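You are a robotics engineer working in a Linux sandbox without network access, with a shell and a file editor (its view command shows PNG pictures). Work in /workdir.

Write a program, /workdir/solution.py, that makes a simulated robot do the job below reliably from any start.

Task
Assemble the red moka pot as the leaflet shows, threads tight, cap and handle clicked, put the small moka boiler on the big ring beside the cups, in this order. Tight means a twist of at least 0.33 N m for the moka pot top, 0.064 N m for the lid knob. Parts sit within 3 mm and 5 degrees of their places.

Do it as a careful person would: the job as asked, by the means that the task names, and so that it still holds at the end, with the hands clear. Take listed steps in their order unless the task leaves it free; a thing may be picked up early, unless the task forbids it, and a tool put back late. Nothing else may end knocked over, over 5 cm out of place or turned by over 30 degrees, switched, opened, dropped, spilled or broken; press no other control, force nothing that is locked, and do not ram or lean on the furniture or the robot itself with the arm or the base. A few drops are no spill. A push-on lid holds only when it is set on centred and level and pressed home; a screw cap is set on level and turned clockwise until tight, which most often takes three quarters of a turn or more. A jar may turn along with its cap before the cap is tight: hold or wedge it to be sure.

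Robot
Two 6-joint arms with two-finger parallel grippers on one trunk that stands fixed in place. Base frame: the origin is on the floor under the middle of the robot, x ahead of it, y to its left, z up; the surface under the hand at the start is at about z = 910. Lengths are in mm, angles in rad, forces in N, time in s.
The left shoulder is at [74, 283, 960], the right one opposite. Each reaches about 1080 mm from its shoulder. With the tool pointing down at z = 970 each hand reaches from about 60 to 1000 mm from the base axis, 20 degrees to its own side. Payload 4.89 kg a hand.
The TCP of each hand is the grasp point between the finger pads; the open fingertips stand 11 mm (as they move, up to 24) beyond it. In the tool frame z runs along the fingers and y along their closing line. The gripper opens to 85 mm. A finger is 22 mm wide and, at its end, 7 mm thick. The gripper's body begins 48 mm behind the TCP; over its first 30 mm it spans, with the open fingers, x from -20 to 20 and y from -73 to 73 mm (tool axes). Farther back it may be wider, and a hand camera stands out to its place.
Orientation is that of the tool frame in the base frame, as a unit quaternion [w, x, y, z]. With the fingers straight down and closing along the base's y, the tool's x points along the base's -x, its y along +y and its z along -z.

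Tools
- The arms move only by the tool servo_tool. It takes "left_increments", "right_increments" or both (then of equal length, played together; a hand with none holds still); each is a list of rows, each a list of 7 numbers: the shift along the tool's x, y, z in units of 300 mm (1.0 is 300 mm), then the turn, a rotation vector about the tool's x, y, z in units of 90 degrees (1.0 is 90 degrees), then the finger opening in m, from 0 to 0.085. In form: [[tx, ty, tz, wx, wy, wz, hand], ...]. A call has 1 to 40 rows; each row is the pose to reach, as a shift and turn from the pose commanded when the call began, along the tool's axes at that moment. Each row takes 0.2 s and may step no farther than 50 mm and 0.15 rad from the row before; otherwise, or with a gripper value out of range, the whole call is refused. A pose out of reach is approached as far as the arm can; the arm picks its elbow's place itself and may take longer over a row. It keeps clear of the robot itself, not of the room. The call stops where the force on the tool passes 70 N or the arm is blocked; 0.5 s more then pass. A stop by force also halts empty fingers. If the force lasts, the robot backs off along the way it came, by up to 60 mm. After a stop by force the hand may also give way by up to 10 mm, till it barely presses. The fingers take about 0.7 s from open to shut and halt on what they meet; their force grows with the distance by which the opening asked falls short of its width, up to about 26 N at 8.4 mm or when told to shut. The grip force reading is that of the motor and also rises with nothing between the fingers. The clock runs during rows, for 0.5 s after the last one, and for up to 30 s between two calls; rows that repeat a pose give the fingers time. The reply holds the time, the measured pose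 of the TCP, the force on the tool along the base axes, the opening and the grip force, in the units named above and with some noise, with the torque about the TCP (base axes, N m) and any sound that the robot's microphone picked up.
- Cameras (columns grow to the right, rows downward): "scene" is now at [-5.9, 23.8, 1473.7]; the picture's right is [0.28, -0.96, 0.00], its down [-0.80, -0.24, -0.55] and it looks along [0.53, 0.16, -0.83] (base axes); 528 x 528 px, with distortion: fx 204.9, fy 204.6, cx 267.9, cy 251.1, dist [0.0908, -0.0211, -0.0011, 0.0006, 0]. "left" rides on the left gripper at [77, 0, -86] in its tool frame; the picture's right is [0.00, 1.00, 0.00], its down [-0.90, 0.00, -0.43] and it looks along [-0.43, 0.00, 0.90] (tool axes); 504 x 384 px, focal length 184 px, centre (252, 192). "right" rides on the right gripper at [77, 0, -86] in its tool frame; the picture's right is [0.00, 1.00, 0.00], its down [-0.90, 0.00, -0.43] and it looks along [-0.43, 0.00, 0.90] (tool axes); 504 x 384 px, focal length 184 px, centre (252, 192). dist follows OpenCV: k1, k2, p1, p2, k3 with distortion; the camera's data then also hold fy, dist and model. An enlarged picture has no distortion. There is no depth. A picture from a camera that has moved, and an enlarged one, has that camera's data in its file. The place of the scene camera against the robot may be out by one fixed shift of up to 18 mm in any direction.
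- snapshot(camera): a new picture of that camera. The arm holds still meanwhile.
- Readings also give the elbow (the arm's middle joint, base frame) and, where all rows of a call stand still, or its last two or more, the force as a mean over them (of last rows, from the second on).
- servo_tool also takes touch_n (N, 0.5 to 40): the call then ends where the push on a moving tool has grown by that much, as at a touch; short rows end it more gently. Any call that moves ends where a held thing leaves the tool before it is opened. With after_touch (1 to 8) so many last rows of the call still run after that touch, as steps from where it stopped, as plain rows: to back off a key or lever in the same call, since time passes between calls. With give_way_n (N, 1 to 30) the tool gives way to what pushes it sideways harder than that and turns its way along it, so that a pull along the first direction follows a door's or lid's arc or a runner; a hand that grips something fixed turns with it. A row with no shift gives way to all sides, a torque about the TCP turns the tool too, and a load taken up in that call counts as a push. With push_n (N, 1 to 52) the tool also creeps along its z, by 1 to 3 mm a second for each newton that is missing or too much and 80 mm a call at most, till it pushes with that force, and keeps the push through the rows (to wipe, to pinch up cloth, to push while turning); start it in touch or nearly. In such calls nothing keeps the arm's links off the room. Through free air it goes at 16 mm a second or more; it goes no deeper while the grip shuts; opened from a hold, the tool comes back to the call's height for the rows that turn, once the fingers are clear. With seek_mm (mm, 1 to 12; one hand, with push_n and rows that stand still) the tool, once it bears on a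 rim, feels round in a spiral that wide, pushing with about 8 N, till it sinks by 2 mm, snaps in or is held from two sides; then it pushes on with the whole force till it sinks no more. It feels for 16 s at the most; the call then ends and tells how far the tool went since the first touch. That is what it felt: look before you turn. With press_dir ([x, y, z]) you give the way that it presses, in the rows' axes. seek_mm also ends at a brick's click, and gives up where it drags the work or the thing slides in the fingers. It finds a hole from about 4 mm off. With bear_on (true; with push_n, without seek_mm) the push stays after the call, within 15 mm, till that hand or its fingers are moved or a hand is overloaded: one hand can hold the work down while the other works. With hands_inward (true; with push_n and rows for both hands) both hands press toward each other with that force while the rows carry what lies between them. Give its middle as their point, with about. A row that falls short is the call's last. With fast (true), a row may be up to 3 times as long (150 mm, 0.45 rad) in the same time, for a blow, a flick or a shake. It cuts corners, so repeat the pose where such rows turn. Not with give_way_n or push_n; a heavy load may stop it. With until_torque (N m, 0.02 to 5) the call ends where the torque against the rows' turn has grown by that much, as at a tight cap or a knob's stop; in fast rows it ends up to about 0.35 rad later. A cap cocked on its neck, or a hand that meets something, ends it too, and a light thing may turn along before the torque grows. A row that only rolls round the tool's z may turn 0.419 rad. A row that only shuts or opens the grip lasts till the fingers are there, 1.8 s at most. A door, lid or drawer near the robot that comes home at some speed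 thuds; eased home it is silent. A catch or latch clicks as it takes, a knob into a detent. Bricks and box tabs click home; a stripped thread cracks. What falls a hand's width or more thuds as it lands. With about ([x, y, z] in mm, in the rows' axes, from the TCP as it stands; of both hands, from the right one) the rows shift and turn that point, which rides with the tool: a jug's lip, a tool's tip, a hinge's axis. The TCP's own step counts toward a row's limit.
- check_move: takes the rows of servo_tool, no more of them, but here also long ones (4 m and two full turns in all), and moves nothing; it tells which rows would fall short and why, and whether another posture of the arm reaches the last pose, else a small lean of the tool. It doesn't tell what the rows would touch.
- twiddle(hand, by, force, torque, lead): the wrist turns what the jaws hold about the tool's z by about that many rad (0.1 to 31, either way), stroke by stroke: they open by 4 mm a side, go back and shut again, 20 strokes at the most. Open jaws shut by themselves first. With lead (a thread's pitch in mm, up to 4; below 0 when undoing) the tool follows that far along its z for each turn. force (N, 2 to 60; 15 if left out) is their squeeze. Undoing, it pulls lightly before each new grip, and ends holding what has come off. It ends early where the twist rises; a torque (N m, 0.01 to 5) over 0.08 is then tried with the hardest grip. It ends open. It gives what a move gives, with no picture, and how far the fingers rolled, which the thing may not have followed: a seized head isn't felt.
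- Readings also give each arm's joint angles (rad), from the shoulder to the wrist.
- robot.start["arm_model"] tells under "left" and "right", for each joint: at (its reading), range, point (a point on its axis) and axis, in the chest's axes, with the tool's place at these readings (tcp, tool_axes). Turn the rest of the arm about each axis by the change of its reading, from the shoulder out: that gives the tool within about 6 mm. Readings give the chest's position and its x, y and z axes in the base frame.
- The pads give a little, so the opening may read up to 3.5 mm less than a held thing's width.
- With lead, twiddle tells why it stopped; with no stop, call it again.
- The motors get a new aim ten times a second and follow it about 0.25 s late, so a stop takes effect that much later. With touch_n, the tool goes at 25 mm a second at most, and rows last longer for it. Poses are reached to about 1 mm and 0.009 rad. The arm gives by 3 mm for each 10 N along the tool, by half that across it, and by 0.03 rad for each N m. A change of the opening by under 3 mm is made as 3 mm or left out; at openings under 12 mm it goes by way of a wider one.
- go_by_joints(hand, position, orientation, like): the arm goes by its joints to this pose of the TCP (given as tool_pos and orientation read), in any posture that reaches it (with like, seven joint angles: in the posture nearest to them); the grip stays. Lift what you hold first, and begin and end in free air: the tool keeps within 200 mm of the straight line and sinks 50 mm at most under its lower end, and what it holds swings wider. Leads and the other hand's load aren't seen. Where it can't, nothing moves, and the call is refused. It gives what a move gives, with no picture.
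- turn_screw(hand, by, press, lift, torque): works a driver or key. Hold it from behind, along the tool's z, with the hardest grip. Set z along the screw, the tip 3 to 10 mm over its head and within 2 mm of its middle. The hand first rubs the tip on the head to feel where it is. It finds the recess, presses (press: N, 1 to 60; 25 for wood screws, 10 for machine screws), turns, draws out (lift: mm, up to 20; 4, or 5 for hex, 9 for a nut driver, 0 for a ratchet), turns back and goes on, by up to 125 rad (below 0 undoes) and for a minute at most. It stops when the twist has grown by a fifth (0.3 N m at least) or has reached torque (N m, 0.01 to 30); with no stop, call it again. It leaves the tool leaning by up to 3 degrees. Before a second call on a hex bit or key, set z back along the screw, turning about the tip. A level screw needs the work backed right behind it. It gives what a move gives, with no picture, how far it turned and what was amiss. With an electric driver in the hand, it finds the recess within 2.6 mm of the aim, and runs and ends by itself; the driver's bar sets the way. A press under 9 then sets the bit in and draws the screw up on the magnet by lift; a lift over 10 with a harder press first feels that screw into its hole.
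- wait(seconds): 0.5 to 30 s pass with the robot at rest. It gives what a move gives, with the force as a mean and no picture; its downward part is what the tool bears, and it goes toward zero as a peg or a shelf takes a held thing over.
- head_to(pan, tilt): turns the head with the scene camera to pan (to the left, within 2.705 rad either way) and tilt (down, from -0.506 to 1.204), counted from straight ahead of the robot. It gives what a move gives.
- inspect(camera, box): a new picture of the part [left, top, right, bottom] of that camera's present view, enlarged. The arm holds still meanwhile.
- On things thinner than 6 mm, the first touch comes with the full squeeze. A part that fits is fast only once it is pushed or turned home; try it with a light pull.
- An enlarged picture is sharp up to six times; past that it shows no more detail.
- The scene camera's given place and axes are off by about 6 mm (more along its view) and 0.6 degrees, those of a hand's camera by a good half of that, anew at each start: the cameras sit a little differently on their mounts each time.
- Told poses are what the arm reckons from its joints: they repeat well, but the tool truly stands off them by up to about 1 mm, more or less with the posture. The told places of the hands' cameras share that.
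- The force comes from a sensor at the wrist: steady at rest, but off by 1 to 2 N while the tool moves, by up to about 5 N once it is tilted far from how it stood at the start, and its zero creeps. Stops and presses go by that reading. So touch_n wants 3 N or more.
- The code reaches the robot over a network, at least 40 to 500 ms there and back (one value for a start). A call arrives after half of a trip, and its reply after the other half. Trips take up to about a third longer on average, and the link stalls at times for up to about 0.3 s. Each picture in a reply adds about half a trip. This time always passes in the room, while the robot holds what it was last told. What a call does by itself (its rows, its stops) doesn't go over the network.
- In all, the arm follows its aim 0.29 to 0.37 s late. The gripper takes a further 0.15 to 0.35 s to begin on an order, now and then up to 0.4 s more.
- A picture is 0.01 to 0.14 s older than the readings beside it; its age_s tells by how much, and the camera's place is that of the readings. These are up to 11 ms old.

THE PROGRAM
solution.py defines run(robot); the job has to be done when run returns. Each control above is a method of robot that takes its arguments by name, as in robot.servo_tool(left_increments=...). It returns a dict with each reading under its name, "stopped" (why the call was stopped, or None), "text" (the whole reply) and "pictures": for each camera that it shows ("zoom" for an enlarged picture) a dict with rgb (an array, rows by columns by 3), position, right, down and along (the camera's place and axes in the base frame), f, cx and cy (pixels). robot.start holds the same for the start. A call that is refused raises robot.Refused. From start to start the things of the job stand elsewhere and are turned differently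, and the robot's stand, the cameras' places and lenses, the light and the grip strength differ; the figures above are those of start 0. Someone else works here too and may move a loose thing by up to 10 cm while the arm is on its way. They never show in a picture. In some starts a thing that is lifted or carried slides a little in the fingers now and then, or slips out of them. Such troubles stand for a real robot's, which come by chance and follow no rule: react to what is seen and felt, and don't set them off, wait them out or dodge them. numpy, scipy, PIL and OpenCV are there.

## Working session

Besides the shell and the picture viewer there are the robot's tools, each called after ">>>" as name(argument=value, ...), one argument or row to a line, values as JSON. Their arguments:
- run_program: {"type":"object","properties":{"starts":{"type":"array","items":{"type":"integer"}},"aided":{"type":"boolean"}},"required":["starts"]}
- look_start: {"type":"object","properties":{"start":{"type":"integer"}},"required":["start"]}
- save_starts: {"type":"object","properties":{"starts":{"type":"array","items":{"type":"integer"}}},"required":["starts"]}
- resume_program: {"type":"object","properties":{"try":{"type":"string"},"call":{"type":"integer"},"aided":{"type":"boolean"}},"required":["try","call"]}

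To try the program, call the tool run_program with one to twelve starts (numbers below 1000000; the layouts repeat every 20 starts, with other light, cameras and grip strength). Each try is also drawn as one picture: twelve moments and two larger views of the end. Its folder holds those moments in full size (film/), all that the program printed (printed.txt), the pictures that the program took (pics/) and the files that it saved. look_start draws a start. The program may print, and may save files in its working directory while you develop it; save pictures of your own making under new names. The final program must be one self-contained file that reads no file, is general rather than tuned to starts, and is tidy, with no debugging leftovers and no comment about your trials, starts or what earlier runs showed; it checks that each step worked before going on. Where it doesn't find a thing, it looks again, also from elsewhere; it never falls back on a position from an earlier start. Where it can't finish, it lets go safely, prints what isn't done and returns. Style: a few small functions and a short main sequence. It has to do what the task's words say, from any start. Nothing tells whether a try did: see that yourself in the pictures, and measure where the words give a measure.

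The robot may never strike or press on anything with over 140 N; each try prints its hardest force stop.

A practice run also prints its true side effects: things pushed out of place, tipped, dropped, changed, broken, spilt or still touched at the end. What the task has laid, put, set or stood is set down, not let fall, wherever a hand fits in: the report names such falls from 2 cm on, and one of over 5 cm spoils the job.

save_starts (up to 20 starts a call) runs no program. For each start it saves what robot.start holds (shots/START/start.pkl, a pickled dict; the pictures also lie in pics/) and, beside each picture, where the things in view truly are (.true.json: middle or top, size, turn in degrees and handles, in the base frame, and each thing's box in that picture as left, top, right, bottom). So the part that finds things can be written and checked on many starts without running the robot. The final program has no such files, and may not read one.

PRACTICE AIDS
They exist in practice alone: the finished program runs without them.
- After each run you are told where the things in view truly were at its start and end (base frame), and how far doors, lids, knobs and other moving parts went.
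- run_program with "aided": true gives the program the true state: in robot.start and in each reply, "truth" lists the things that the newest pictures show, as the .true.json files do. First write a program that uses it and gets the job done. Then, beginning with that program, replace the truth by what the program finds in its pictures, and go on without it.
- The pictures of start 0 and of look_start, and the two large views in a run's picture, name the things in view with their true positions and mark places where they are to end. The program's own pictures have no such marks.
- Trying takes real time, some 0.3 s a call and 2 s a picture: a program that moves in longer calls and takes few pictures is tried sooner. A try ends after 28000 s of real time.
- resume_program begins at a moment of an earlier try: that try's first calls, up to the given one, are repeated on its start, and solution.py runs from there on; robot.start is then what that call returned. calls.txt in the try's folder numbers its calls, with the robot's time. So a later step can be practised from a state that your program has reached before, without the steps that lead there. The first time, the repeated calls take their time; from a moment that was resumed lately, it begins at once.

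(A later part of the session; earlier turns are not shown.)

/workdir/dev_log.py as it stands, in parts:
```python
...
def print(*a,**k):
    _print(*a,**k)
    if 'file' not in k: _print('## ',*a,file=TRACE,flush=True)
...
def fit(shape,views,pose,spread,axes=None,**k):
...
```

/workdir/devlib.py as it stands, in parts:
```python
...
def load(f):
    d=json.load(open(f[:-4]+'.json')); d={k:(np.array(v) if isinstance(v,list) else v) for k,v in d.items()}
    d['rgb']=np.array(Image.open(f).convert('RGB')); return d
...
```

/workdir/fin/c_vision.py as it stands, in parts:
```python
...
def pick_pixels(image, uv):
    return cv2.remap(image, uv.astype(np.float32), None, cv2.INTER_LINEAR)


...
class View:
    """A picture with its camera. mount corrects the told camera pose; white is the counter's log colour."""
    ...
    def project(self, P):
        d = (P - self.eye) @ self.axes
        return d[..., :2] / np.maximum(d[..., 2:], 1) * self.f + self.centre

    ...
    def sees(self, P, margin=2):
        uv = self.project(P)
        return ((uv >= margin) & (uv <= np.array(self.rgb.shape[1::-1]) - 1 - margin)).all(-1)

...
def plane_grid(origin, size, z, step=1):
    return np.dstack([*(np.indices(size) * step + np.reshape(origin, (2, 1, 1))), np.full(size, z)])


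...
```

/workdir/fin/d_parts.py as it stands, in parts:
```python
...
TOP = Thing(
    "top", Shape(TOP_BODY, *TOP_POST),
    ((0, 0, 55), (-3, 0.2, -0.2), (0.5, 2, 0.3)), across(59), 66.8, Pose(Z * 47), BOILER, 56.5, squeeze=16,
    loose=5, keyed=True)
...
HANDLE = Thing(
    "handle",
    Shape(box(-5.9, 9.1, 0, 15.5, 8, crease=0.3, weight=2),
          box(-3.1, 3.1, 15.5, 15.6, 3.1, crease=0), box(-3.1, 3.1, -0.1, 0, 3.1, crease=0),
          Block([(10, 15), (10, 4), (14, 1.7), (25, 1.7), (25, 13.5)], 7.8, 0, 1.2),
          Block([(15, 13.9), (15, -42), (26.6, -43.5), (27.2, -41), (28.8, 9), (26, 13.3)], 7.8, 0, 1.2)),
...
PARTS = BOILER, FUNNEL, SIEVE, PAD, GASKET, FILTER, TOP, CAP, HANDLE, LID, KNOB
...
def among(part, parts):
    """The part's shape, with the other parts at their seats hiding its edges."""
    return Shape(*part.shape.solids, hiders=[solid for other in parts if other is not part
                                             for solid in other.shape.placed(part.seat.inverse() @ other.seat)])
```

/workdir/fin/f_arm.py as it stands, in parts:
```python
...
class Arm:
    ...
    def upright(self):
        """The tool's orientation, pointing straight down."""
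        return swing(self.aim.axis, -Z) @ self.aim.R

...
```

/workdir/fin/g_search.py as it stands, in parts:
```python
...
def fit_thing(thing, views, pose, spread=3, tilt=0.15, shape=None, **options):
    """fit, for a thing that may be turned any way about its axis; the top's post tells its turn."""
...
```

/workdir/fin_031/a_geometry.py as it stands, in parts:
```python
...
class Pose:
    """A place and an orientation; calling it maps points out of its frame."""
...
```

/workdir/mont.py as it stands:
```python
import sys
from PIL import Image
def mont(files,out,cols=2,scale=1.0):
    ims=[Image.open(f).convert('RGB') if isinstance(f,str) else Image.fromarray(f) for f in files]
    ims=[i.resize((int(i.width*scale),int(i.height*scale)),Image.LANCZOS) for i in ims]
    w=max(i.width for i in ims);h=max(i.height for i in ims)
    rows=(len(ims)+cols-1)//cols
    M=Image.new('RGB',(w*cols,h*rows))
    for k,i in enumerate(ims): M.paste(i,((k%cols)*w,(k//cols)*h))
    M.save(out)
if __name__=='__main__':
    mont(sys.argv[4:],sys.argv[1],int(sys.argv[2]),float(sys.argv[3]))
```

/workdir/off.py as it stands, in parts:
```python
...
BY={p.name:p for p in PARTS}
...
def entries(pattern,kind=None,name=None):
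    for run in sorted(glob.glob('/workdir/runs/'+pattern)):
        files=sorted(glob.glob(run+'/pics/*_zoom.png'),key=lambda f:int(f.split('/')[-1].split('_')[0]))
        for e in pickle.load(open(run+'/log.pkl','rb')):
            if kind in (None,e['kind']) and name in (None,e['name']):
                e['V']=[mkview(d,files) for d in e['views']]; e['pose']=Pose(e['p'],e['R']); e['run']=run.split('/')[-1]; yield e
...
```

```bash
cd /workdir; cat off.py; ls runs/037_start5/pics | head -8; cat runs/037_start5/pics/$(ls runs/037_start5/pics | grep json | head -1); python3 - <<'E'
import pickle,numpy as np,json,glob
for i in range(20):
    T={}
    for f in glob.glob(f'shots/{i}/pics/*.true.json'):
        t=json.load(open(f))
        for x in (t['things'] if isinstance(t,dict) else t): T[x['name']]=x
    if i==0: print(list(T))
    print(i,[(n[:10],T[n]['centre'][:2]) for n in T if 'board' in n or 'leaflet' in n or 'boiler' in n], min((x['centre'][0],x['name'][:8],x['centre'][1]) for x in T.values()))
E
```

```text
import glob,pickle,sys,json
from PIL import Image
from mont import mont
exec('\n'.join(open(f).read() for f in sorted(glob.glob('/workdir/fin/[a-y]_*.py'))))
np.set_printoptions(precision=2,suppress=True,linewidth=200)
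BY={p.name:p for p in PARTS}
def mkview(d,files):
    v=View.__new__(View); v.eye,v.axes,v.f,v.centre,v.white=d['eye'],d['axes'],d['f'],d['centre'],d['white']
    v.hand=d['hand'] and (Pose(*d['hand'][:2]),d['hand'][2]); v.maps={}; v.rgb=np.array(Image.open(files[d['n']]).convert('RGB')); return v
def entries(pattern,kind=None,name=None):
    for run in sorted(glob.glob('/workdir/runs/'+pattern)):
        files=sorted(glob.glob(run+'/pics/*_zoom.png'),key=lambda f:int(f.split('/')[-1].split('_')[0]))
        for e in pickle.load(open(run+'/log.pkl','rb')):
            if kind in (None,e['kind']) and name in (None,e['name']):
                e['V']=[mkview(d,files) for d in e['views']]; e['pose']=Pose(e['p'],e['R']); e['run']=run.split('/')[-1]; yield e
def overlay(shape,v,pose,tag='',n=80):
    im=(255*(v.rgb/255.)**0.75).astype(np.uint8); o=Outline(shape,[v],pose,count=n)
    for q in (v.project(o.pivot+o.seen[0][1]) if o.seen else []): cv2.circle(im,(int(round(q[0])),int(round(q[1]))),1,(0,255,0),-1)
    cv2.putText(im,tag,(5,22),0,.7,(255,255,0),2); return im
000_left.json
000_left.png
000_right.json
000_right.png
000_scene.json
000_scene.png
006_zoom.json
006_zoom.png
{"position": [427.9, 246.3, 1277.5], "right": [-0.0004, 1.0, -0.0026], "down": [0.9027, 0.0015, 0.4303], "along": [0.4303, -0.0021, -0.9027], "f": 184.4, "cx": 252.0, "cy": 192.0, "age_s": 0.03}['small moka boiler', 'moka pot funnel', 'sieve insert', 'coffee pad', 'rubber gasket', 'filter disc', 'moka pot lid', 'moka pot top', 'splash cap', 'moka pot handle', 'lid knob', 'big ring beside the cups', 'long beech board', 'saucer', 'short beech board']Traceback (most recent call last):
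  File "<stdin>", line 8, in <module>
  File "<stdin>", line 8, in <genexpr>
KeyError: 'centre'
```

```bash
cd /workdir; python3 - <<'E'
import pickle,numpy as np,json,glob
for i in range(20):
    T={}
    for f in glob.glob(f'shots/{i}/pics/*.true.json'):
        t=json.load(open(f))
        for x in (t['things'] if isinstance(t,dict) else t):
            if 'centre' in x: T[x['name']]=x
    print(i,[(n[:6],T[n]['centre'][:2]) for n in T if 'board' in n or 'leaflet' in n or 'boiler' in n], min((x['centre'][0],x['name'][:8],x['centre'][1]) for x in T.values()))
E
cat > t_edge.py <<'E'
from off import *
run=sys.argv[1]
fs=sorted(glob.glob(f'runs/{run}/pics/*_zoom.png'))[:24]+sorted(glob.glob(f'runs/{run}/pics/000_*t.png'))
g=plane_grid((100,-800),(330,1500),910,1.0); acc=np.zeros((330,1500,3)); w=np.zeros((330,1500,1))
for f in fs:
    d=json.load(open(f[:-4]+'.json')); d['rgb']=np.array(Image.open(f).convert('RGB')); d['position']=np.array(d['position'])
    v=View(d,np.zeros(6)); s=v.sees(g)[...,None]*1.0
    s=s/ (np.linalg.norm((g-v.eye)[...,:2],axis=-1,keepdims=True)+30)**6*(1 if 'zoom' in f else 1e-3)
    acc+=s*pick_pixels(v.rgb,v.project(g)); w+=s
im=(255*((acc/(w+1e-40))/255)**0.7).astype(np.uint8)
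for x in range(150,430,50): cv2.line(im,(0,x-100),(30,x-100),(255,255,0)); cv2.putText(im,str(x),(32,x-96),0,.4,(255,255,0))
for y in range(-700,700,100): cv2.putText(im,str(y),(y+800-10,12),0,.4,(255,255,0))
Image.fromarray(im).save('pics/edge.png')
E
python3 t_edge.py 037_start5
```

```text
0 [('small ', [510.0, 81.0]), ('long b', [451.0, 331.0]), ('short ', [459.0, -99.0])] (371.0, 'moka pot', 111.0)
1 [('small ', [525.0, -33.0]), ('short ', [443.0, -270.0]), ('long b', [440.0, 175.0])] (335.0, 'coffee p', 5.0)
2 [('small ', [513.0, 126.0]), ('short ', [440.0, -125.0]), ('long b', [431.0, 353.0]), ('moka p', [447.0, -516.0])] (333.0, 'moka pot', -205.0)
3 [('small ', [486.0, 10.0]), ('short ', [440.0, -175.0]), ('moka p', [455.0, -537.0]), ('long b', [426.0, 313.0])] (345.0, 'splash c', -20.0)
4 [('small ', [472.0, 23.0]), ('short ', [435.0, -217.0]), ('long b', [476.0, 240.0])] (323.0, 'splash c', -109.0)
5 [('small ', [415.0, 10.0]), ('long b', [395.0, 295.0]), ('short ', [390.0, -175.0])] (311.0, 'coffee p', 64.0)
6 [('small ', [498.0, 85.0]), ('short ', [425.0, -112.0]), ('long b', [476.0, 362.0]), ('moka p', [447.0, -472.0])] (341.0, 'lid knob', 93.0)
7 [('small ', [522.0, 26.0]), ('short ', [490.0, -225.0]), ('long b', [467.0, 255.0]), ('moka p', [504.0, -577.0])] (389.0, 'moka pot', -279.0)
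8 [('small ', [502.0, -25.0]), ('short ', [492.0, -225.0]), ('long b', [490.0, 225.0]), ('moka p', [497.0, -618.0])] (367.0, 'lid knob', -265.0)
9 [('small ', [606.0, 157.0]), ('long b', [540.0, 375.0]), ('short ', [558.0, -79.0])] (464.0, 'splash c', 59.0)
10 [('small ', [617.0, 17.0]), ('short ', [540.0, -175.0]), ('moka p', [543.0, -541.0]), ('long b', [570.0, 214.0])] (425.0, 'oven mod', -280.0)
11 [('small ', [529.0, 50.0]), ('short ', [490.0, -175.0]), ('long b', [476.0, 255.0]), ('moka p', [514.0, -539.0])] (369.0, 'lid knob', -176.0)
12 [('small ', [486.0, 51.0]), ('long b', [494.0, 277.0]), ('short ', [490.0, -175.0])] (437.0, 'moka pot', -161.0)
13 [('small ', [614.0, 118.0]), ('short ', [593.0, -74.0]), ('long b', [587.0, 389.0]), ('moka p', [598.0, -461.0])] (475.0, 'oven mod', -180.0)
14 [('small ', [661.0, -44.0]), ('long b', [585.0, 167.0]), ('short ', [602.0, -277.0])] (475.0, 'oven mod', -380.0)
15 [('small ', [526.0, -82.0]), ('short ', [422.0, -272.0]), ('moka p', [455.0, -626.0]), ('long b', [434.0, 174.0])] (325.0, 'coffee p', 168.0)
16 [('small ', [438.0, -10.0]), ('long b', [399.0, 237.0])] (300.0, 'splash c', -36.0)
17 [('small ', [659.0, 17.0]), ('short ', [590.0, -225.0]), ('long b', [637.0, 217.0])] (475.0, 'oven mod', -330.0)
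18 [('small ', [628.0, 105.0]), ('short ', [540.0, -125.0]), ('long b', [512.0, 309.0]), ('moka p', [556.0, -497.0])] (459.0, 'splash c', -59.0)
19 [('small ', [519.0, 34.0]), ('long b', [440.0, 225.0]), ('short ', [428.0, -212.0])] (354.0, 'splash c', -111.0)
```

View /workdir/pics/edge.png

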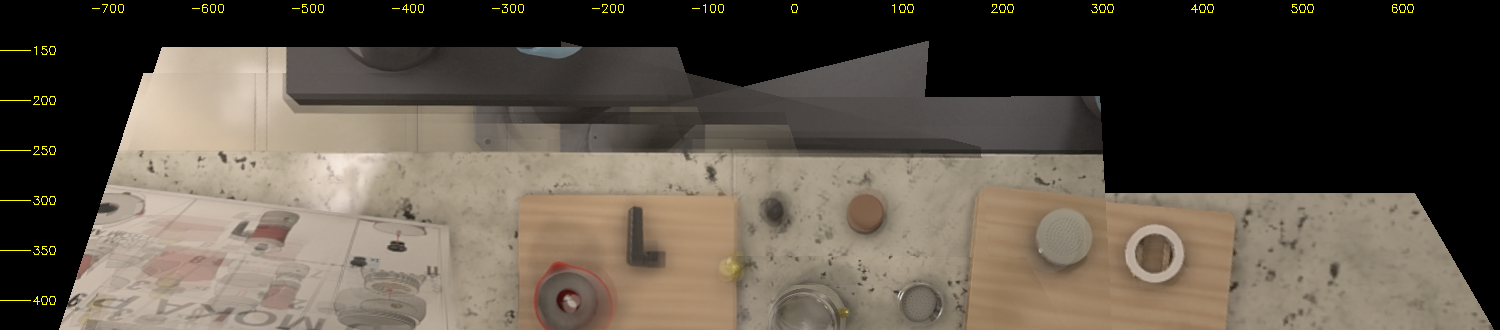

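```bash
cd /workdir; for f in $(grep -l "left the tool" runs/*/trace.txt); do echo "== $f"; grep -m1 -B16 -A1 "left the tool" $f | cut -c1-230 | grep -v "^  # [cls]" ; done
```

```text
== runs/035_start0/trace.txt
55 116.3 l 5  [565.5, 324.1, 1028.6] F [0.2, -0.2, -0.3] T [0.02, 0.02, 0.01] g 66.3 0.1 J6 -0.079 
      err [-0.2 -0.1  0. ] [ 3. -0.  2.]
56 inspect left 25
57 118.6 l 4  [509.0, 246.4, 1035.6] F [-0.4, 0.4, 0.0] T [-0.06, -0.04, -0.01] g 66.3 0.1 J6 0.084 
      err [ 0.3 -0.  -0.1] [2. 3. 2.]
58 inspect left 26
59 120.2 l 2  [509.2, 246.6, 1020.3] F [-0.7, -0.3, 0.8] T [0.04, -0.1, 0.01] g 66.3 0.0 J6 0.084 
      err [0.  0.2 0.1] [2. 2. 2.]
60 122.2 l 6 touch_n=4 [509.6, 246.6, 993.6] F [-0.6, -0.7, 0.6] T [0.1, -0.1, 0.0] g 66.3 0.1 J6 0.084 
      err [-0.5  0.1 -0.2] [2. 1. 2.]
61 124.1 l 5 touch_n=4 [509.3, 246.5, 985.7] F [-0.1, -0.4, 0.4] T [0.06, -0.01, 0.01] g 66.3 0.0 J6 0.084 
      err [-0.2  0.1 -0.3] [2. 1. 2.]
62 125.6 l 1  [509.3, 246.5, 985.8] F [-0.3, -0.8, 0.8] T [0.09, -0.04, 0.01] g 53.8 22.7 J6 0.082 
      err [-0.1  0.  -0.3] [2. 1. 2.]
63 127.3 l 4  [509.5, 246.3, 1000.1] F [-0.1, 0.0, -0.7] T [-0.01, 0.0, 0.0] g 44.5 0.1 J6 0.084 stopped in row 4 (left hand): the held thing left the tool; the commanded pose is now the measured one
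      err [-0.3 -0.2  0.5] [2. 1. 1.]
== runs/037_start6/trace.txt
59 126.5 l 2  [562.1, 313.3, 1029.1] F [0.2, 0.2, 0.2] T [-0.03, 0.02, 0.03] g 66.4 0.1 J6 -0.054 
60 128.8 l 7 touch_n=4 [562.4, 313.4, 995.4] F [-0.2, 0.3, 0.1] T [-0.07, -0.03, 0.03] g 66.4 0.0 J6 -0.054 
61 130.6 l 5 touch_n=4 [562.9, 313.3, 987.1] F [0.2, 0.3, 0.4] T [-0.05, 0.03, 0.04] g 66.4 0.1 J6 -0.054 
62 132.2 l 1  [562.9, 313.4, 987.4] F [0.1, 0.4, 0.8] T [-0.03, 0.01, 0.03] g 54.4 31.0 J6 -0.054 
63 133.9 l 4  [562.4, 313.2, 1002.3] F [0.0, 0.5, -0.7] T [-0.08, 0.01, 0.01] g 54.4 30.8 J6 -0.054 
  # > put_in left funnel real 231 cpu 96
64 inspect left 27
65 135.9 l 3  [561.7, 313.1, 1061.8] F [0.1, 0.2, 0.2] T [-0.02, 0.02, 0.01] g 54.4 30.9 J6 -0.054 
66 137.8 l 5  [554.4, 173.9, 1068.2] F [0.2, 0.7, -0.1] T [-0.11, 0.04, 0.01] g 54.4 30.5 J6 0.215 
67 inspect left 28
68 140.2 l 6  [550.5, -22.4, 1113.6] F [-0.1, 0.5, 0.0] T [-0.08, 0.0, 0.02] g 54.4 30.7 J6 0.529 
69 inspect left 29
70 142.3 l 4  [500.2, 84.8, 1079.3] F [0.1, 0.1, 0.3] T [-0.02, 0.01, 0.01] g 44.5 0.0 J6 0.405 stopped in row 4 (left hand): the held thing left the tool; the commanded pose is now the measured one
##  it slipped out of the fingers; trying again
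== runs/037_start7/trace.txt
184 337.0 l 4  [424.1, 204.5, 1012.5] F [-0.1, 0.0, -0.8] T [0.01, 0.01, -0.01] g 65.5 0.1 J6 0.738 
185 338.5 l 2  [423.9, 204.3, 998.2] F [0.7, 0.2, -1.1] T [-0.01, 0.11, 0.0] g 65.5 0.0 J6 0.738 
186 inspect left 62
187 340.6 l 2  [422.8, 205.2, 990.0] F [-0.2, 0.2, -1.0] T [-0.02, -0.01, 0.0] g 65.5 0.0 J6 0.733 
188 343.1 l 7 touch_n=4 [423.0, 205.1, 955.9] F [0.1, -0.2, -1.0] T [0.03, 0.03, 0.0] g 65.5 0.1 J6 0.733 
189 345.1 l 5 touch_n=4 [423.1, 205.4, 948.0] F [0.0, 0.1, -0.9] T [-0.02, 0.0, 0.0] g 65.5 0.1 J6 0.733 
190 347.6 l 1  [423.1, 205.4, 948.3] F [-0.1, 0.4, 1.7] T [-0.06, 0.05, -0.01] g 52.3 38.5 J6 0.733 
191 349.4 l 4  [423.0, 204.8, 962.2] F [-0.1, 0.2, -1.6] T [-0.04, -0.01, -0.02] g 52.3 38.2 J6 0.735 
  # > put_in left filter disc real 414 cpu 110
192 inspect left 63
193 351.8 l 3  [423.3, 204.8, 1022.6] F [0.1, 0.5, -1.3] T [-0.08, 0.02, -0.02] g 52.3 38.2 J6 0.735 
194 353.8 l 5  [532.8, 123.0, 1056.7] F [0.3, -0.1, -1.8] T [0.01, 0.07, -0.01] g 52.3 38.0 J6 0.841 
195 inspect left 64
196 356.4 l 5  [610.2, -10.7, 1059.0] F [-0.1, -0.3, -1.3] T [0.03, 0.0, -0.01] g 41.3 0.1 J6 0.995 heard: thud | stopped in row 5 (left hand): the held thing left the tool; the commanded pose is now the measured one
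##  it slipped out of the fingers; trying again
```

```bash
cd /workdir; grep -n "^  # >\|^##" runs/037_start7/trace.txt | cut -c1-120 | awk 'NR>20' | tail -62
```

```text
277:  # > install filter disc real 421 cpu 110
278:  # > take filter disc  left real 421 cpu 110
285:  # > look_for filter disc left real 425 cpu 111
356:##  the filter disc was not where it had been seen; trying again
357:  # > install filter disc real 548 cpu 173
358:  # > take filter disc  left real 548 cpu 173
373:  # > put_in left filter disc real 573 cpu 174
396:  # > sits filter disc left  real 595 cpu 175
403:  # > install top real 600 cpu 175
404:  # > take top  left real 600 cpu 175
420:  # > put_in left top real 613 cpu 177
446:  # > sits top left  real 635 cpu 178
454:  # > screw left top     real 640 cpu 179
455:  # > regrip left top real 640 cpu 179
477:  # > regrip left top real 676 cpu 179
497:  # > regrip left top real 716 cpu 179
511:  # > screw left top     real 745 cpu 179
521:  # > sits top left real 784 cpu 179
529:  # > install cap real 792 cpu 180
530:  # > take cap  left real 792 cpu 180
548:  # > put_in left cap real 814 cpu 180
572:  # > sits cap left  real 844 cpu 182
579:  # > click left cap    real 851 cpu 183
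588:  # > sits cap left real 867 cpu 183
594:  # > install handle real 873 cpu 183
595:  # > take handle  right real 873 cpu 183
611:  # > hand_over right real 897 cpu 184
634:  # > put_in left handle real 929 cpu 185
662:  # > sits handle left  real 976 cpu 187
669:  # > click left handle    real 983 cpu 187
680:  # > sits handle left real 1017 cpu 187
686:  # > install lid real 1022 cpu 188
687:  # > take lid  left real 1022 cpu 188
701:  # > put_in left lid real 1037 cpu 188
725:  # > sits lid left  real 1063 cpu 192
732:  # > install knob real 1069 cpu 192
733:  # > take knob  left real 1069 cpu 192
751:  # > put_in left knob real 1089 cpu 194
775:  # > sits knob left  real 1117 cpu 197
782:  # > screw left knob     real 1123 cpu 197
783:  # > regrip left knob real 1123 cpu 197
802:  # > regrip left knob real 1163 cpu 197
822:  # > regrip left knob real 1204 cpu 197
842:  # > regrip left knob real 1242 cpu 197
858:  # > sits knob left real 1267 cpu 197
865:  # > carry real 1272 cpu 198
866:  # > take pot  right real 1272 cpu 198
885:  # > set_down right  real 1299 cpu 206
906:##  real 1333 cpu 211
```

```bash
cd /workdir; sed -n '662,906p' runs/037_start7/trace.txt | cut -c1-200 | awk '/^  #/ || /push_n/ || /heard/ || /stopped/' | sed 's/; the commanded pose.*//' | cut -c1-170 | awk 'NR<200' | grep -v "^  # >" | awk '!/push_n=10/ || NR%3==0'
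```

```text
  # sits handle 0.44 at [ 485.2   26.9 1017.3] d [-0.8  0.   0.3] rot [-0.  1. -1.] tilt 1.0 yaw -180 true [474.0, 27.0] foot 973.5 tilt 0 yaw -180.0
494 912.8 l 7 touch_n=4 [478.8, 27.0, 1056.6] F [0.3, 1.0, -0.4] T [-0.11, 0.08, -0.01] g 0.0 28.1 J6 0.515 stopped in row 6 (left hand): the force on the tool changed by
495 914.8 l 4 push_n=8 [478.7, 26.8, 1056.4] F [-0.7, 1.4, 7.7] T [-0.05, 0.08, 0.0] g 0.0 28.8 J6 0.515 
496 916.7 l 4 push_n=12 [478.7, 26.7, 1056.3] F [-1.2, 1.7, 11.4] T [-0.03, 0.12, 0.0] g 0.0 29.1 J6 0.517 
497 918.5 l 4 push_n=16 [478.7, 26.6, 1056.2] F [-2.0, 2.4, 15.5] T [-0.09, 0.09, 0.02] g 0.0 29.0 J6 0.517 
498 920.4 l 4 push_n=20 [478.2, 27.1, 1055.3] F [-2.0, 0.8, 18.0] T [-0.02, 0.16, 0.01] g 0.0 29.0 J6 0.515 heard: snap
  # sits handle 0.41 at [ 485.4   27.  1015.9] d [-0.6  0.1 -0.3] rot [ 0.3  0.1 -0.3] tilt 0.3 yaw -179 true [474.0, 27.0] foot 972.5 tilt 0 yaw -180.0
  # locate lid 0.61 at [ 392.3 -279.1  916.9] d [-0.8 -0.7 -0.4] rot [-0.4 -0.3 -0.1] tilt 15.2 yaw 0 true [389.0, -279.0] foot 917.0 tilt 15 yaw 87.0
  # locate lid 0.60 at [ 392.3 -279.   917. ] d [-0.   0.1  0.1] rot [ 0.1 -0.1  0. ] tilt 15.3 yaw 0 true [389.0, -279.0] foot 917.0 tilt 15 yaw 87.0
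  # check_hold lid 0.46 at [ 391.9 -278.6  931.5] d [ 0.   0.3 -0.2] rot [-0.9  0.1 -0.2] tilt 15.3 yaw 0 true [389.0, -279.0] foot 931.0 tilt 15 yaw 87.0
  # check_hold lid 0.47 at [ 392.  -278.5  931.4] d [-0.   0.3 -0.2] rot [-0.8  0.  -0.6] tilt 15.3 yaw 0 true [389.0, -279.0] foot 931.0 tilt 15 yaw 87.0
  # locate pot 0.48 at [526.8  27.8 909.6] d [ 0.3  0.1 -0.2] rot [0.1 0.  0. ] tilt 0.1 yaw -179 true [527.0, 25.0] foot 910.0 tilt 0 yaw -3.0
  # locate pot 0.48 at [526.8  27.6 909.6] d [-0.  -0.2  0. ] rot [-0.1  0.  -0.3] tilt 0.1 yaw -179 true [527.0, 25.0] foot 910.0 tilt 0 yaw -3.0
  # seat_of top 0.58 at [526.8  27.5 956.6] d [ 0.  -0.1  0. ] rot [-0. -0.  1.] tilt 0.0 yaw -178 true [522.0, 27.0] foot 956.5 tilt 0 yaw -179.0
  # check_hold lid 0.52 at [ 526.8   27.8 1075.7] d [-0.6  0.1 -0.1] rot [ 0.  -0.1  0. ] tilt 0.2 yaw 2 true [527.0, 28.0] foot 1076.0 tilt 0 yaw 89.0
  # check_hold lid 0.52 at [ 526.8   27.8 1075.7] d [-0.6  0.1 -0.1] rot [ 0.  -0.1  0.1] tilt 0.2 yaw 2 true [527.0, 28.0] foot 1076.0 tilt 0 yaw 89.0
528 970.4 l 9 touch_n=4 [528.1, 27.8, 1053.9] F [0.4, 1.4, -0.5] T [-0.2, 0.1, 0.02] g 67.5 38.8 J6 0.457 stopped in row 7 (left hand): the force on the tool changed by a
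  # release lid foot [ 526.4   28.  1034.7] tilt 0.2
  # sits lid 0.45 at [ 526.2   28.1 1031.1] d [-0.5  0.5  0. ] rot [ 0.3 -0.3 -0. ] tilt 0.4 yaw -179 true [526.0, 28.0] foot 1031.0 tilt 0 yaw 88.0
  # locate knob 0.59 at [406.9 -45.8 910.1] d [-0.1 -0.1  0.4] rot [ 0.8 -0.5  0. ] tilt 0.1 yaw -0 true [407.0, -46.0] foot 909.5 tilt 0 yaw -58.0
  # locate knob 0.53 at [406.8 -45.8 910. ] d [-0.1 -0.  -0.1] rot [-0.1  0.2 -0. ] tilt 0.3 yaw -0 true [407.0, -46.0] foot 909.5 tilt 0 yaw -58.0
  # check_hold knob 0.62 at [407.  -45.7 924.2] d [-0.3 -0.   0.5] rot [ 0.   0.  -0.1] tilt 0.3 yaw 0 true [407.0, -46.0] foot 924.5 tilt 0 yaw -59.0
  # check_hold knob 0.62 at [407.  -45.7 924.2] d [-0.3  0.   0.5] rot [ 0.   0.  -0.2] tilt 0.3 yaw 0 true [407.0, -46.0] foot 924.5 tilt 0 yaw -59.0
  # locate pot 0.48 at [527.   27.4 909.5] d [ 0.2 -0.2 -0.1] rot [-0.3 -0.4 -0. ] tilt 0.5 yaw -179 true [527.0, 25.0] foot 910.0 tilt 0 yaw -3.0
  # locate pot 0.51 at [527.   27.6 909.6] d [0.1 0.2 0.1] rot [ 0.  -0.   0.7] tilt 0.5 yaw -179 true [527.0, 25.0] foot 910.0 tilt 0 yaw -3.0
  # seat_of lid 0.55 at [ 526.1   28.  1031.1] d [-1.   0.4  0. ] rot [0. 0. 0.] tilt 0.0 yaw -179 true [526.0, 28.0] foot 1031.0 tilt 0 yaw 88.0
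  # check_hold knob 0.57 at [ 525.8   28.  1091.6] d [-0.2  0.6 -0.2] rot [0. 0. 0.] tilt 0.1 yaw 2 true [525.0, 28.0] foot 1092.5 tilt 0 yaw -57.0
  # check_hold knob 0.57 at [ 525.8   28.  1091.6] d [-0.2  0.6 -0.2] rot [ 0.   0.  -0.2] tilt 0.1 yaw 2 true [525.0, 28.0] foot 1092.5 tilt 0 yaw -57.0
563 1027.9 l 10 touch_n=4 [525.8, 27.5, 1083.6] F [0.6, 0.9, -0.7] T [-0.13, 0.1, 0.01] g 23.8 32.2 J6 0.766 stopped in row 10 (left hand): the force on the tool changed 
  # release knob foot [ 525.8   28.1 1047.3] tilt 0.2
  # sits knob 0.63 at [ 525.2   27.7 1048. ] d [-1.8  0.1  0.8] rot [-0.1  0.2 -0. ] tilt 0.2 yaw -179 true [525.0, 27.0] foot 1047.5 tilt 0 yaw -57.0
578 1053.1 l 5 push_n=10 [525.5, 27.4, 1083.0] F [-0.1, 1.8, 9.8] T [-0.08, 0.24, 0.01] g 23.8 38.3 J6 1.461 
581 1059.3 l 5 push_n=10 [525.4, 27.5, 1082.7] F [-0.1, 1.3, 9.6] T [-0.06, 0.19, 0.01] g 23.8 38.5 J6 -0.639 
584 1065.3 l 5 push_n=10 [525.5, 27.6, 1082.7] F [0.2, -0.6, 8.4] T [-0.14, 0.16, 0.01] g 23.8 39.0 J6 -2.745 
  # release knob foot [ 525.3   27.5 1047.4] tilt 0.3
596 1088.4 l 5 push_n=10 [525.9, 27.4, 1082.4] F [0.2, 1.3, 9.5] T [-0.07, 0.14, 0.0] g 23.8 38.9 J6 1.351 
599 1094.7 l 5 push_n=10 [525.6, 27.2, 1082.1] F [0.0, -1.2, 10.6] T [-0.26, 0.19, 0.0] g 23.8 38.9 J6 -0.749 
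602 1101.0 l 5 push_n=10 [525.3, 27.6, 1081.9] F [-0.1, 1.6, 11.3] T [-0.08, 0.2, 0.01] g 23.8 38.8 J6 -2.843 
  # release knob foot [ 525.4   27.6 1046.7] tilt 0.3
614 1124.2 l 5 push_n=10 [525.6, 27.3, 1081.8] F [-0.1, 1.3, 8.9] T [-0.07, 0.2, 0.01] g 23.8 38.6 J6 1.52 
617 1130.4 l 5 push_n=10 [525.7, 27.5, 1081.5] F [-0.4, -0.5, 10.4] T [-0.1, 0.11, 0.01] g 23.8 38.6 J6 -0.581 
620 1136.6 l 5 push_n=10 [525.7, 27.3, 1081.2] F [-0.2, 0.9, 8.8] T [-0.25, 0.04, 0.01] g 23.8 39.6 J6 -2.683 
  # release knob foot [ 525.6   27.5 1045.9] tilt 0.3
632 1159.8 l 5 push_n=10 [525.8, 28.3, 1080.7] F [1.7, 1.2, 8.8] T [-0.27, 0.13, 0.01] g 23.8 38.7 J6 1.417 
  # release knob foot [ 525.9   27.7 1045.5] tilt 0.2
  # sits knob 0.69 at [ 525.3   28.3 1045.2] d [-1.7  0.7 -0.5] rot [-0.   0.2 -0. ] tilt 0.2 yaw -179 true [525.0, 28.0] foot 1045.5 tilt 0 yaw -101.0
  # locate pot 0.33 at [526.1  27.2 909.1] d [-1.  -0.4 -0.6] rot [-0.3  0.2 -0. ] tilt 0.5 yaw -179 true [526.0, 25.0] foot 910.0 tilt 0 yaw -10.0
  # locate pot 0.45 at [525.9  27.3 909.3] d [-0.2  0.2  0.2] rot [ 0.1  0.1 -1.5] tilt 0.5 yaw 174 true [526.0, 25.0] foot 910.0 tilt 0 yaw -10.0
  # locate pot 0.43 at [525.8  27.4 909.2] d [-0.   0.1 -0. ] rot [-0.  0. -0.] tilt 0.5 yaw 174 true [526.0, 25.0] foot 910.0 tilt 0 yaw -10.0
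  # locate pot 0.43 at [525.9  27.4 909.2] d [0. 0. 0.] rot [ 0. -0.  0.] tilt 0.5 yaw 174 true [526.0, 25.0] foot 910.0 tilt 0 yaw -10.0
  # check_hold pot 0.42 at [526.2  27.2 924.1] d [-0.4  0.1 -0.2] rot [ 0.3 -0.   0.9] tilt 0.7 yaw 173 true [526.0, 25.0] foot 925.0 tilt 1 yaw -10.0
  # check_hold pot 0.42 at [526.3  27.1 924.1] d [-0.4  0.1 -0.2] rot [ 0.4 -0.   0.9] tilt 0.7 yaw 173 true [526.0, 25.0] foot 925.0 tilt 1 yaw -10.0
662 1224.2 r 12 touch_n=4 [796.2, -295.1, 1028.0] F [0.2, 0.1, -2.8] T [-0.03, -0.03, 0.03] g 66.7 39.3 J6 -0.031 stopped in row 9 (right hand): the force on the tool cha
  # release pot foot [ 796.6 -294.3  911.1] tilt 0.0
  # locate pot 0.43 at [ 797.1 -294.2  911.2] d [0.6 0.1 0. ] rot [ 0.1 -0.1  0. ] tilt 0.2 yaw -180 true [797.0, -297.0] foot 912.0 tilt 0 yaw -3.0
  # locate pot 0.43 at [ 797.1 -294.1  911.2] d [ 0.  0. -0.] rot [ 0.  -0.   0.1] tilt 0.2 yaw -180 true [797.0, -297.0] foot 912.0 tilt 0 yaw -3.0
```

```bash
cd /workdir; sed -n '278,362p' runs/037_start7/trace.txt | grep "^  #\|^##" | cut -c1-170; grep "^  #\|^##" runs/037_start8/trace.txt | grep -i "find\|look_for\|^##" | cut -c1-150 | tail -22; cat t_s.py
```

```text
  # > take filter disc  left real 421 cpu 110
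  # locate filter disc 0.08 at [ 605.   -13.8 1038.5] d [-5.7 -3.4  1.6] rot [-1.1 -8.7 -0.2] tilt 8.7 yaw -0 true [587.0, 30.0] foot 909.5 tilt 0 yaw -90.0
  # locate filter disc 0.12 at [ 605.1  -13.8 1039.6] d [-5.6 -3.4  2.7] rot [-13.7 -29.   -1. ] tilt 32.0 yaw 3 true [587.0, 30.0] foot 909.5 tilt 0 yaw -90.0
  # > look_for filter disc left real 425 cpu 111
  # find filter disc None true [587.0, 30.0] foot 909.5 tilt 0 yaw -90.0
  # find took 1
  # find pot (array([524.4,  27.8, 910. ]), 0) true [522.0, 26.0] foot 910.0 tilt 0 yaw -73.0
  # find filter disc (array([587.9,  30.3, 909.4]), 2) true [587.0, 30.0] foot 909.5 tilt 0 yaw -90.0
  # find top (array([ 636.5, -163.9,  911.8]), 4) true [635.0, -168.0] foot 912.5 tilt 4 yaw -61.0
  # find cap (array([390.4,  27.9, 910. ]), 2) true [391.0, 27.0] foot 910.0 tilt 0 yaw -40.0
  # find handle (array([ 451.7, -199.5,  925.7]), 91) true [437.0, -211.0] foot 896.5 tilt 90 yaw -90.0
  # find lid (array([ 393. , -278.4,  917.3]), 15) true [389.0, -279.0] foot 917.0 tilt 15 yaw 87.0
  # find knob (array([407. , -45.6, 909.7]), 1) true [407.0, -46.0] foot 909.5 tilt 0 yaw -58.0
  # find cup (array([701.7, -25.4, 911. ]), 4) 
  # find cup (array([803.8, -40.5, 911.7]), 1) 
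  # find took 61
##  the filter disc was not where it had been seen; trying again
  # > install filter disc real 548 cpu 173
  # > take filter disc  left real 548 cpu 173
  # find boiler (array([501.4, -21.9, 909.8]), 0) true [502.0, -25.0] foot 910.0 tilt 0 yaw 13.0
  # find funnel (array([528.1, 277. , 917.5]), 1) true [528.0, 277.0] foot 918.0 tilt 0 yaw -116.0
  # find sieve (array([524.6, 442.6, 908.4]), 2) true [525.0, 442.0] foot 909.5 tilt 0 yaw 176.0
  # find coffee pad (array([610.5,  80.1, 909.9]), 1) true [611.0, 79.0] foot 909.5 tilt 0 yaw 3.0
  # find gasket (array([445.2, 275.3, 925.8]), 1) true [445.0, 275.0] foot 926.0 tilt 0 yaw -90.0
  # find filter disc (array([444.9, 175.3, 925.4]), 1) true [445.0, 175.0] foot 925.5 tilt 0 yaw -90.0
  # find top (array([ 601.8, -160.3,  914.8]), 10) true [607.0, -165.0] foot 914.5 tilt 10 yaw -122.0
  # find cap (array([402.4,  -4.5, 909.8]), 1) true [403.0, -5.0] foot 910.0 tilt 0 yaw 17.0
  # find handle (array([ 452.6, -200.2,  925.1]), 91) true [439.0, -212.0] foot 896.5 tilt 90 yaw -89.0
  # find lid (array([ 628.4, -319. ,  911.4]), 5) true [627.0, -320.0] foot 912.0 tilt 3 yaw -109.0
  # find knob (array([ 366.5, -264.4,  909.7]), 2) true [367.0, -265.0] foot 909.5 tilt 0 yaw 78.0
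  # find cup (array([701. , -25.8, 910.4]), 3) 
  # find cup (array([803. , -39.6, 910.8]), 0) 
  # find took 127
  # find took 0
##  the cap is not home; trying again
##  the cap is not home; trying again
##  the cap is not home; trying again
##  the cap is not home; trying again
##  Traceback (most recent call last):
##  real 753 cpu 123
from off import *
import time,cProfile,pstats
e=next(entries('033*','survey')); V=e['V']
p=Pose([381,521,910])
print([i for i,v in enumerate(V) if v.sees(p(SIEVE.shape.corners)).mean()>.8])
for q in itertools.islice(search(SIEVE.shape,V,AREA,[np.eye(3)],(911,918),SIEVE.colour),20): print(q.p)
for x in np.arange(260+32,500,64):
  print(x,[len(nearest_views(V,np.array([x,y,921])+SIEVE.shape.corners-(0,0,10),4)) for y in np.arange(-450+32,640+32,64)])
print(np.arange(-450+32,640+32,64))
s=Scene()
t=time.time()
pr=cProfile.Profile(); pr.enable()
find(s,[*PARTS,*CUPS],V,AREA)
pr.disable(); print(time.time()-t)
pstats.Stats(pr).sort_stats('cumtime').print_stats(22)
```

```bash
cd /workdir; cat > t_abs.py <<'E'
from off import *
# score of the next part at its seat where it is absent, against the score where it is present
for e in entries('03[57]_start[01278]','sits'):
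    part=BY[e['name']]; k=PARTS.index(part)
    if k+1>=len(PARTS) or e['score']<0.3: continue
    nxt=PARTS[k+1]; built=list(PARTS[:k+1])
    if nxt in (HANDLE,TOP): continue
    pot=Pose(e['p']-part.seat.p[2]*Z-e['R']@(part.seat.p*(1,1,0)),e['R'] if part in(TOP,HANDLE) else np.eye(3)).upright()
    seat=pot@nxt.seat
    q,s=fit_thing(nxt,e['V'],seat,2,0.1,among(nxt,built))
    q2,s2=fit(among(nxt,built),e['V'],seat+Z*8,(10,10,6,.3,.3,0),blur=3,starts=96)
    print(e['run'],part.name,'%.2f'%e['score'],'| absent',nxt.name,'%.2f'%s,(q.p-seat.p).round(1),'wide %.2f'%s2,(q2.p-seat.p).round(1),round(math.degrees(q2.tilt)))
E
export OMP_NUM_THREADS=1 OPENBLAS_NUM_THREADS=1; time python3 t_abs.py | sort -k2,2 -s
```

```text
035_start0 coffee pad 0.40 | absent gasket 0.29 [ 0.1 -0.8 -3.5] wide 0.29 [ 0.1 -0.8 -3.5] 0
035_start1 coffee pad 0.61 | absent gasket 0.41 [ 0.  -0.8 -3.6] wide 0.41 [ 0.  -0.9 -3.6] 0
035_start2 coffee pad 0.47 | absent gasket 0.35 [-0.6 -0.3 -4.6] wide 0.35 [-0.6 -0.3 -4.6] 1
037_start7 coffee pad 0.60 | absent gasket 0.39 [ 0.5 -0.9 -3.6] wide 0.39 [ 0.5 -0.9 -3.6] 0
037_start8 coffee pad 0.53 | absent gasket 0.34 [-1.  -0.9 -4. ] wide 0.34 [-1.  -0.9 -4. ] 2
035_start0 funnel 0.50 | absent sieve 0.21 [ 0.4 -0.8  5.3] wide 0.21 [ 0.4 -0.8  5.3] 8
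035_start1 funnel 0.68 | absent sieve 0.22 [0.1 0.5 5.3] wide 0.22 [-1.1  2.7  7.8] 2
035_start2 funnel 0.67 | absent sieve 0.21 [0.  0.3 5.2] wide 0.22 [-1.1  1.9  8.8] 5
037_start7 funnel 0.69 | absent sieve 0.21 [ 0.3 -0.9  4.3] wide 0.21 [-1.2  2.6  7.8] 2
037_start8 funnel 0.65 | absent sieve 0.21 [-0.  -0.6  5.6] wide 0.22 [-0.8  2.9 10.5] 3
035_start0 gasket 0.54 | absent filter disc 0.38 [ 0.7  0.7 -0.4] wide 0.38 [ 0.7  0.7 -0.3] 6
035_start1 gasket 0.66 | absent filter disc 0.43 [-0.1  0.5 -0.6] wide 0.43 [-0.2  0.5 -0.6] 3
035_start2 gasket 0.65 | absent filter disc 0.41 [-0.6  0.3 -0.6] wide 0.41 [-0.3  0.4 -0.5] 3
037_start7 gasket 0.66 | absent filter disc 0.42 [-0.6 -0.  -0.7] wide 0.43 [-0.6 -0.  -0.7] 3
037_start8 gasket 0.61 | absent filter disc 0.37 [-0.1  0.6 -0.7] wide 0.37 [-0.1  0.6 -0.7] 3
037_start7 handle 0.44 | absent lid 0.40 [ 1.2  0.7 -3.7] wide 0.40 [ 1.2  0.7 -3.7] 1
037_start7 handle 0.41 | absent lid 0.42 [ 1.3  0.1 -3.1] wide 0.42 [ 1.3  0.1 -3.1] 1
037_start7 lid 0.45 | absent knob 0.07 [ 5.4 -3.   6.6] wide 0.08 [ 18.  -17.7  12. ] 15
035_start0 sieve 0.64 | absent coffee pad 0.31 [0.6 0.9 6.7] wide 0.38 [-0.9  0.7  9.8] 19
035_start1 sieve 0.63 | absent coffee pad 0.30 [-0.2  0.3  5.1] wide 0.34 [-1.   1.7  7.8] 3
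035_start2 sieve 0.58 | absent coffee pad 0.33 [-0.4 -1.   7.5] wide 0.34 [-0.7  0.3  9.2] 11
037_start7 sieve 0.65 | absent coffee pad 0.35 [-1.9  0.   7.7] wide 0.44 [-0.2  0.5 14.5] 20
037_start8 sieve 0.57 | absent coffee pad 0.35 [-0.2 -0.1  9.3] wide 0.32 [-0.9  1.9  8.1] 3
035_start0 top 0.50 | absent cap 0.14 [ -0.8  -3.9 -11.5] wide 0.18 [13.5 -7.4  6.3] 22
035_start0 top 0.51 | absent cap 0.13 [ -1.8  -2.7 -12. ] wide 0.17 [13.6 -7.   5.9] 22
035_start1 top 0.59 | absent cap 0.13 [ -0.8  -3.2 -12. ] wide 0.17 [15.2  0.1  5.5] 22
035_start1 top 0.59 | absent cap 0.13 [-4.3  6.6 -1.7] wide 0.17 [15.2  0.2  5.5] 22
035_start2 top 0.53 | absent cap 0.11 [ 4.9  0.7 -8. ] wide 0.16 [10.2 -9.9  5.3] 22
035_start2 top 0.54 | absent cap 0.11 [ 4.6  0.5 -7.9] wide 0.16 [  9.8 -10.1   5.3] 22
037_start7 top 0.51 | absent cap 0.12 [  2.6  -2.4 -12.4] wide 0.16 [-12.2 -10.    6.8] 23
037_start7 top 0.51 | absent cap 0.12 [  2.6  -2.4 -12.4] wide 0.16 [-12.2 -10.    6.8] 23
037_start7 top 0.54 | absent cap 0.16 [ 1.7  8.6 -0.4] wide 0.19 [-4.5 13.6  5.9] 22
037_start7 top 0.54 | absent cap 0.16 [ 1.6  8.6 -0.4] wide 0.19 [-4.6 13.6  5.9] 22
037_start8 top 0.54 | absent cap 0.14 [  2.1   2.6 -11.6] wide 0.17 [-10.8  10.1   6.1] 21
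037_start8 top 0.54 | absent cap 0.14 [  2.4   2.8 -11.4] wide 0.17 [-10.4  10.2   6.1] 21
037_start8 top 0.52 | absent cap 0.11 [-0.5 -0.2 -8. ] wide 0.14 [  4.3 -14.2   6.8] 21
037_start8 top 0.52 | absent cap 0.11 [-0.5 -0.1 -8. ] wide 0.14 [  4.3 -14.2   6.8] 21
real	0m25.636s
user	0m24.703s
sys	0m1.023s
```

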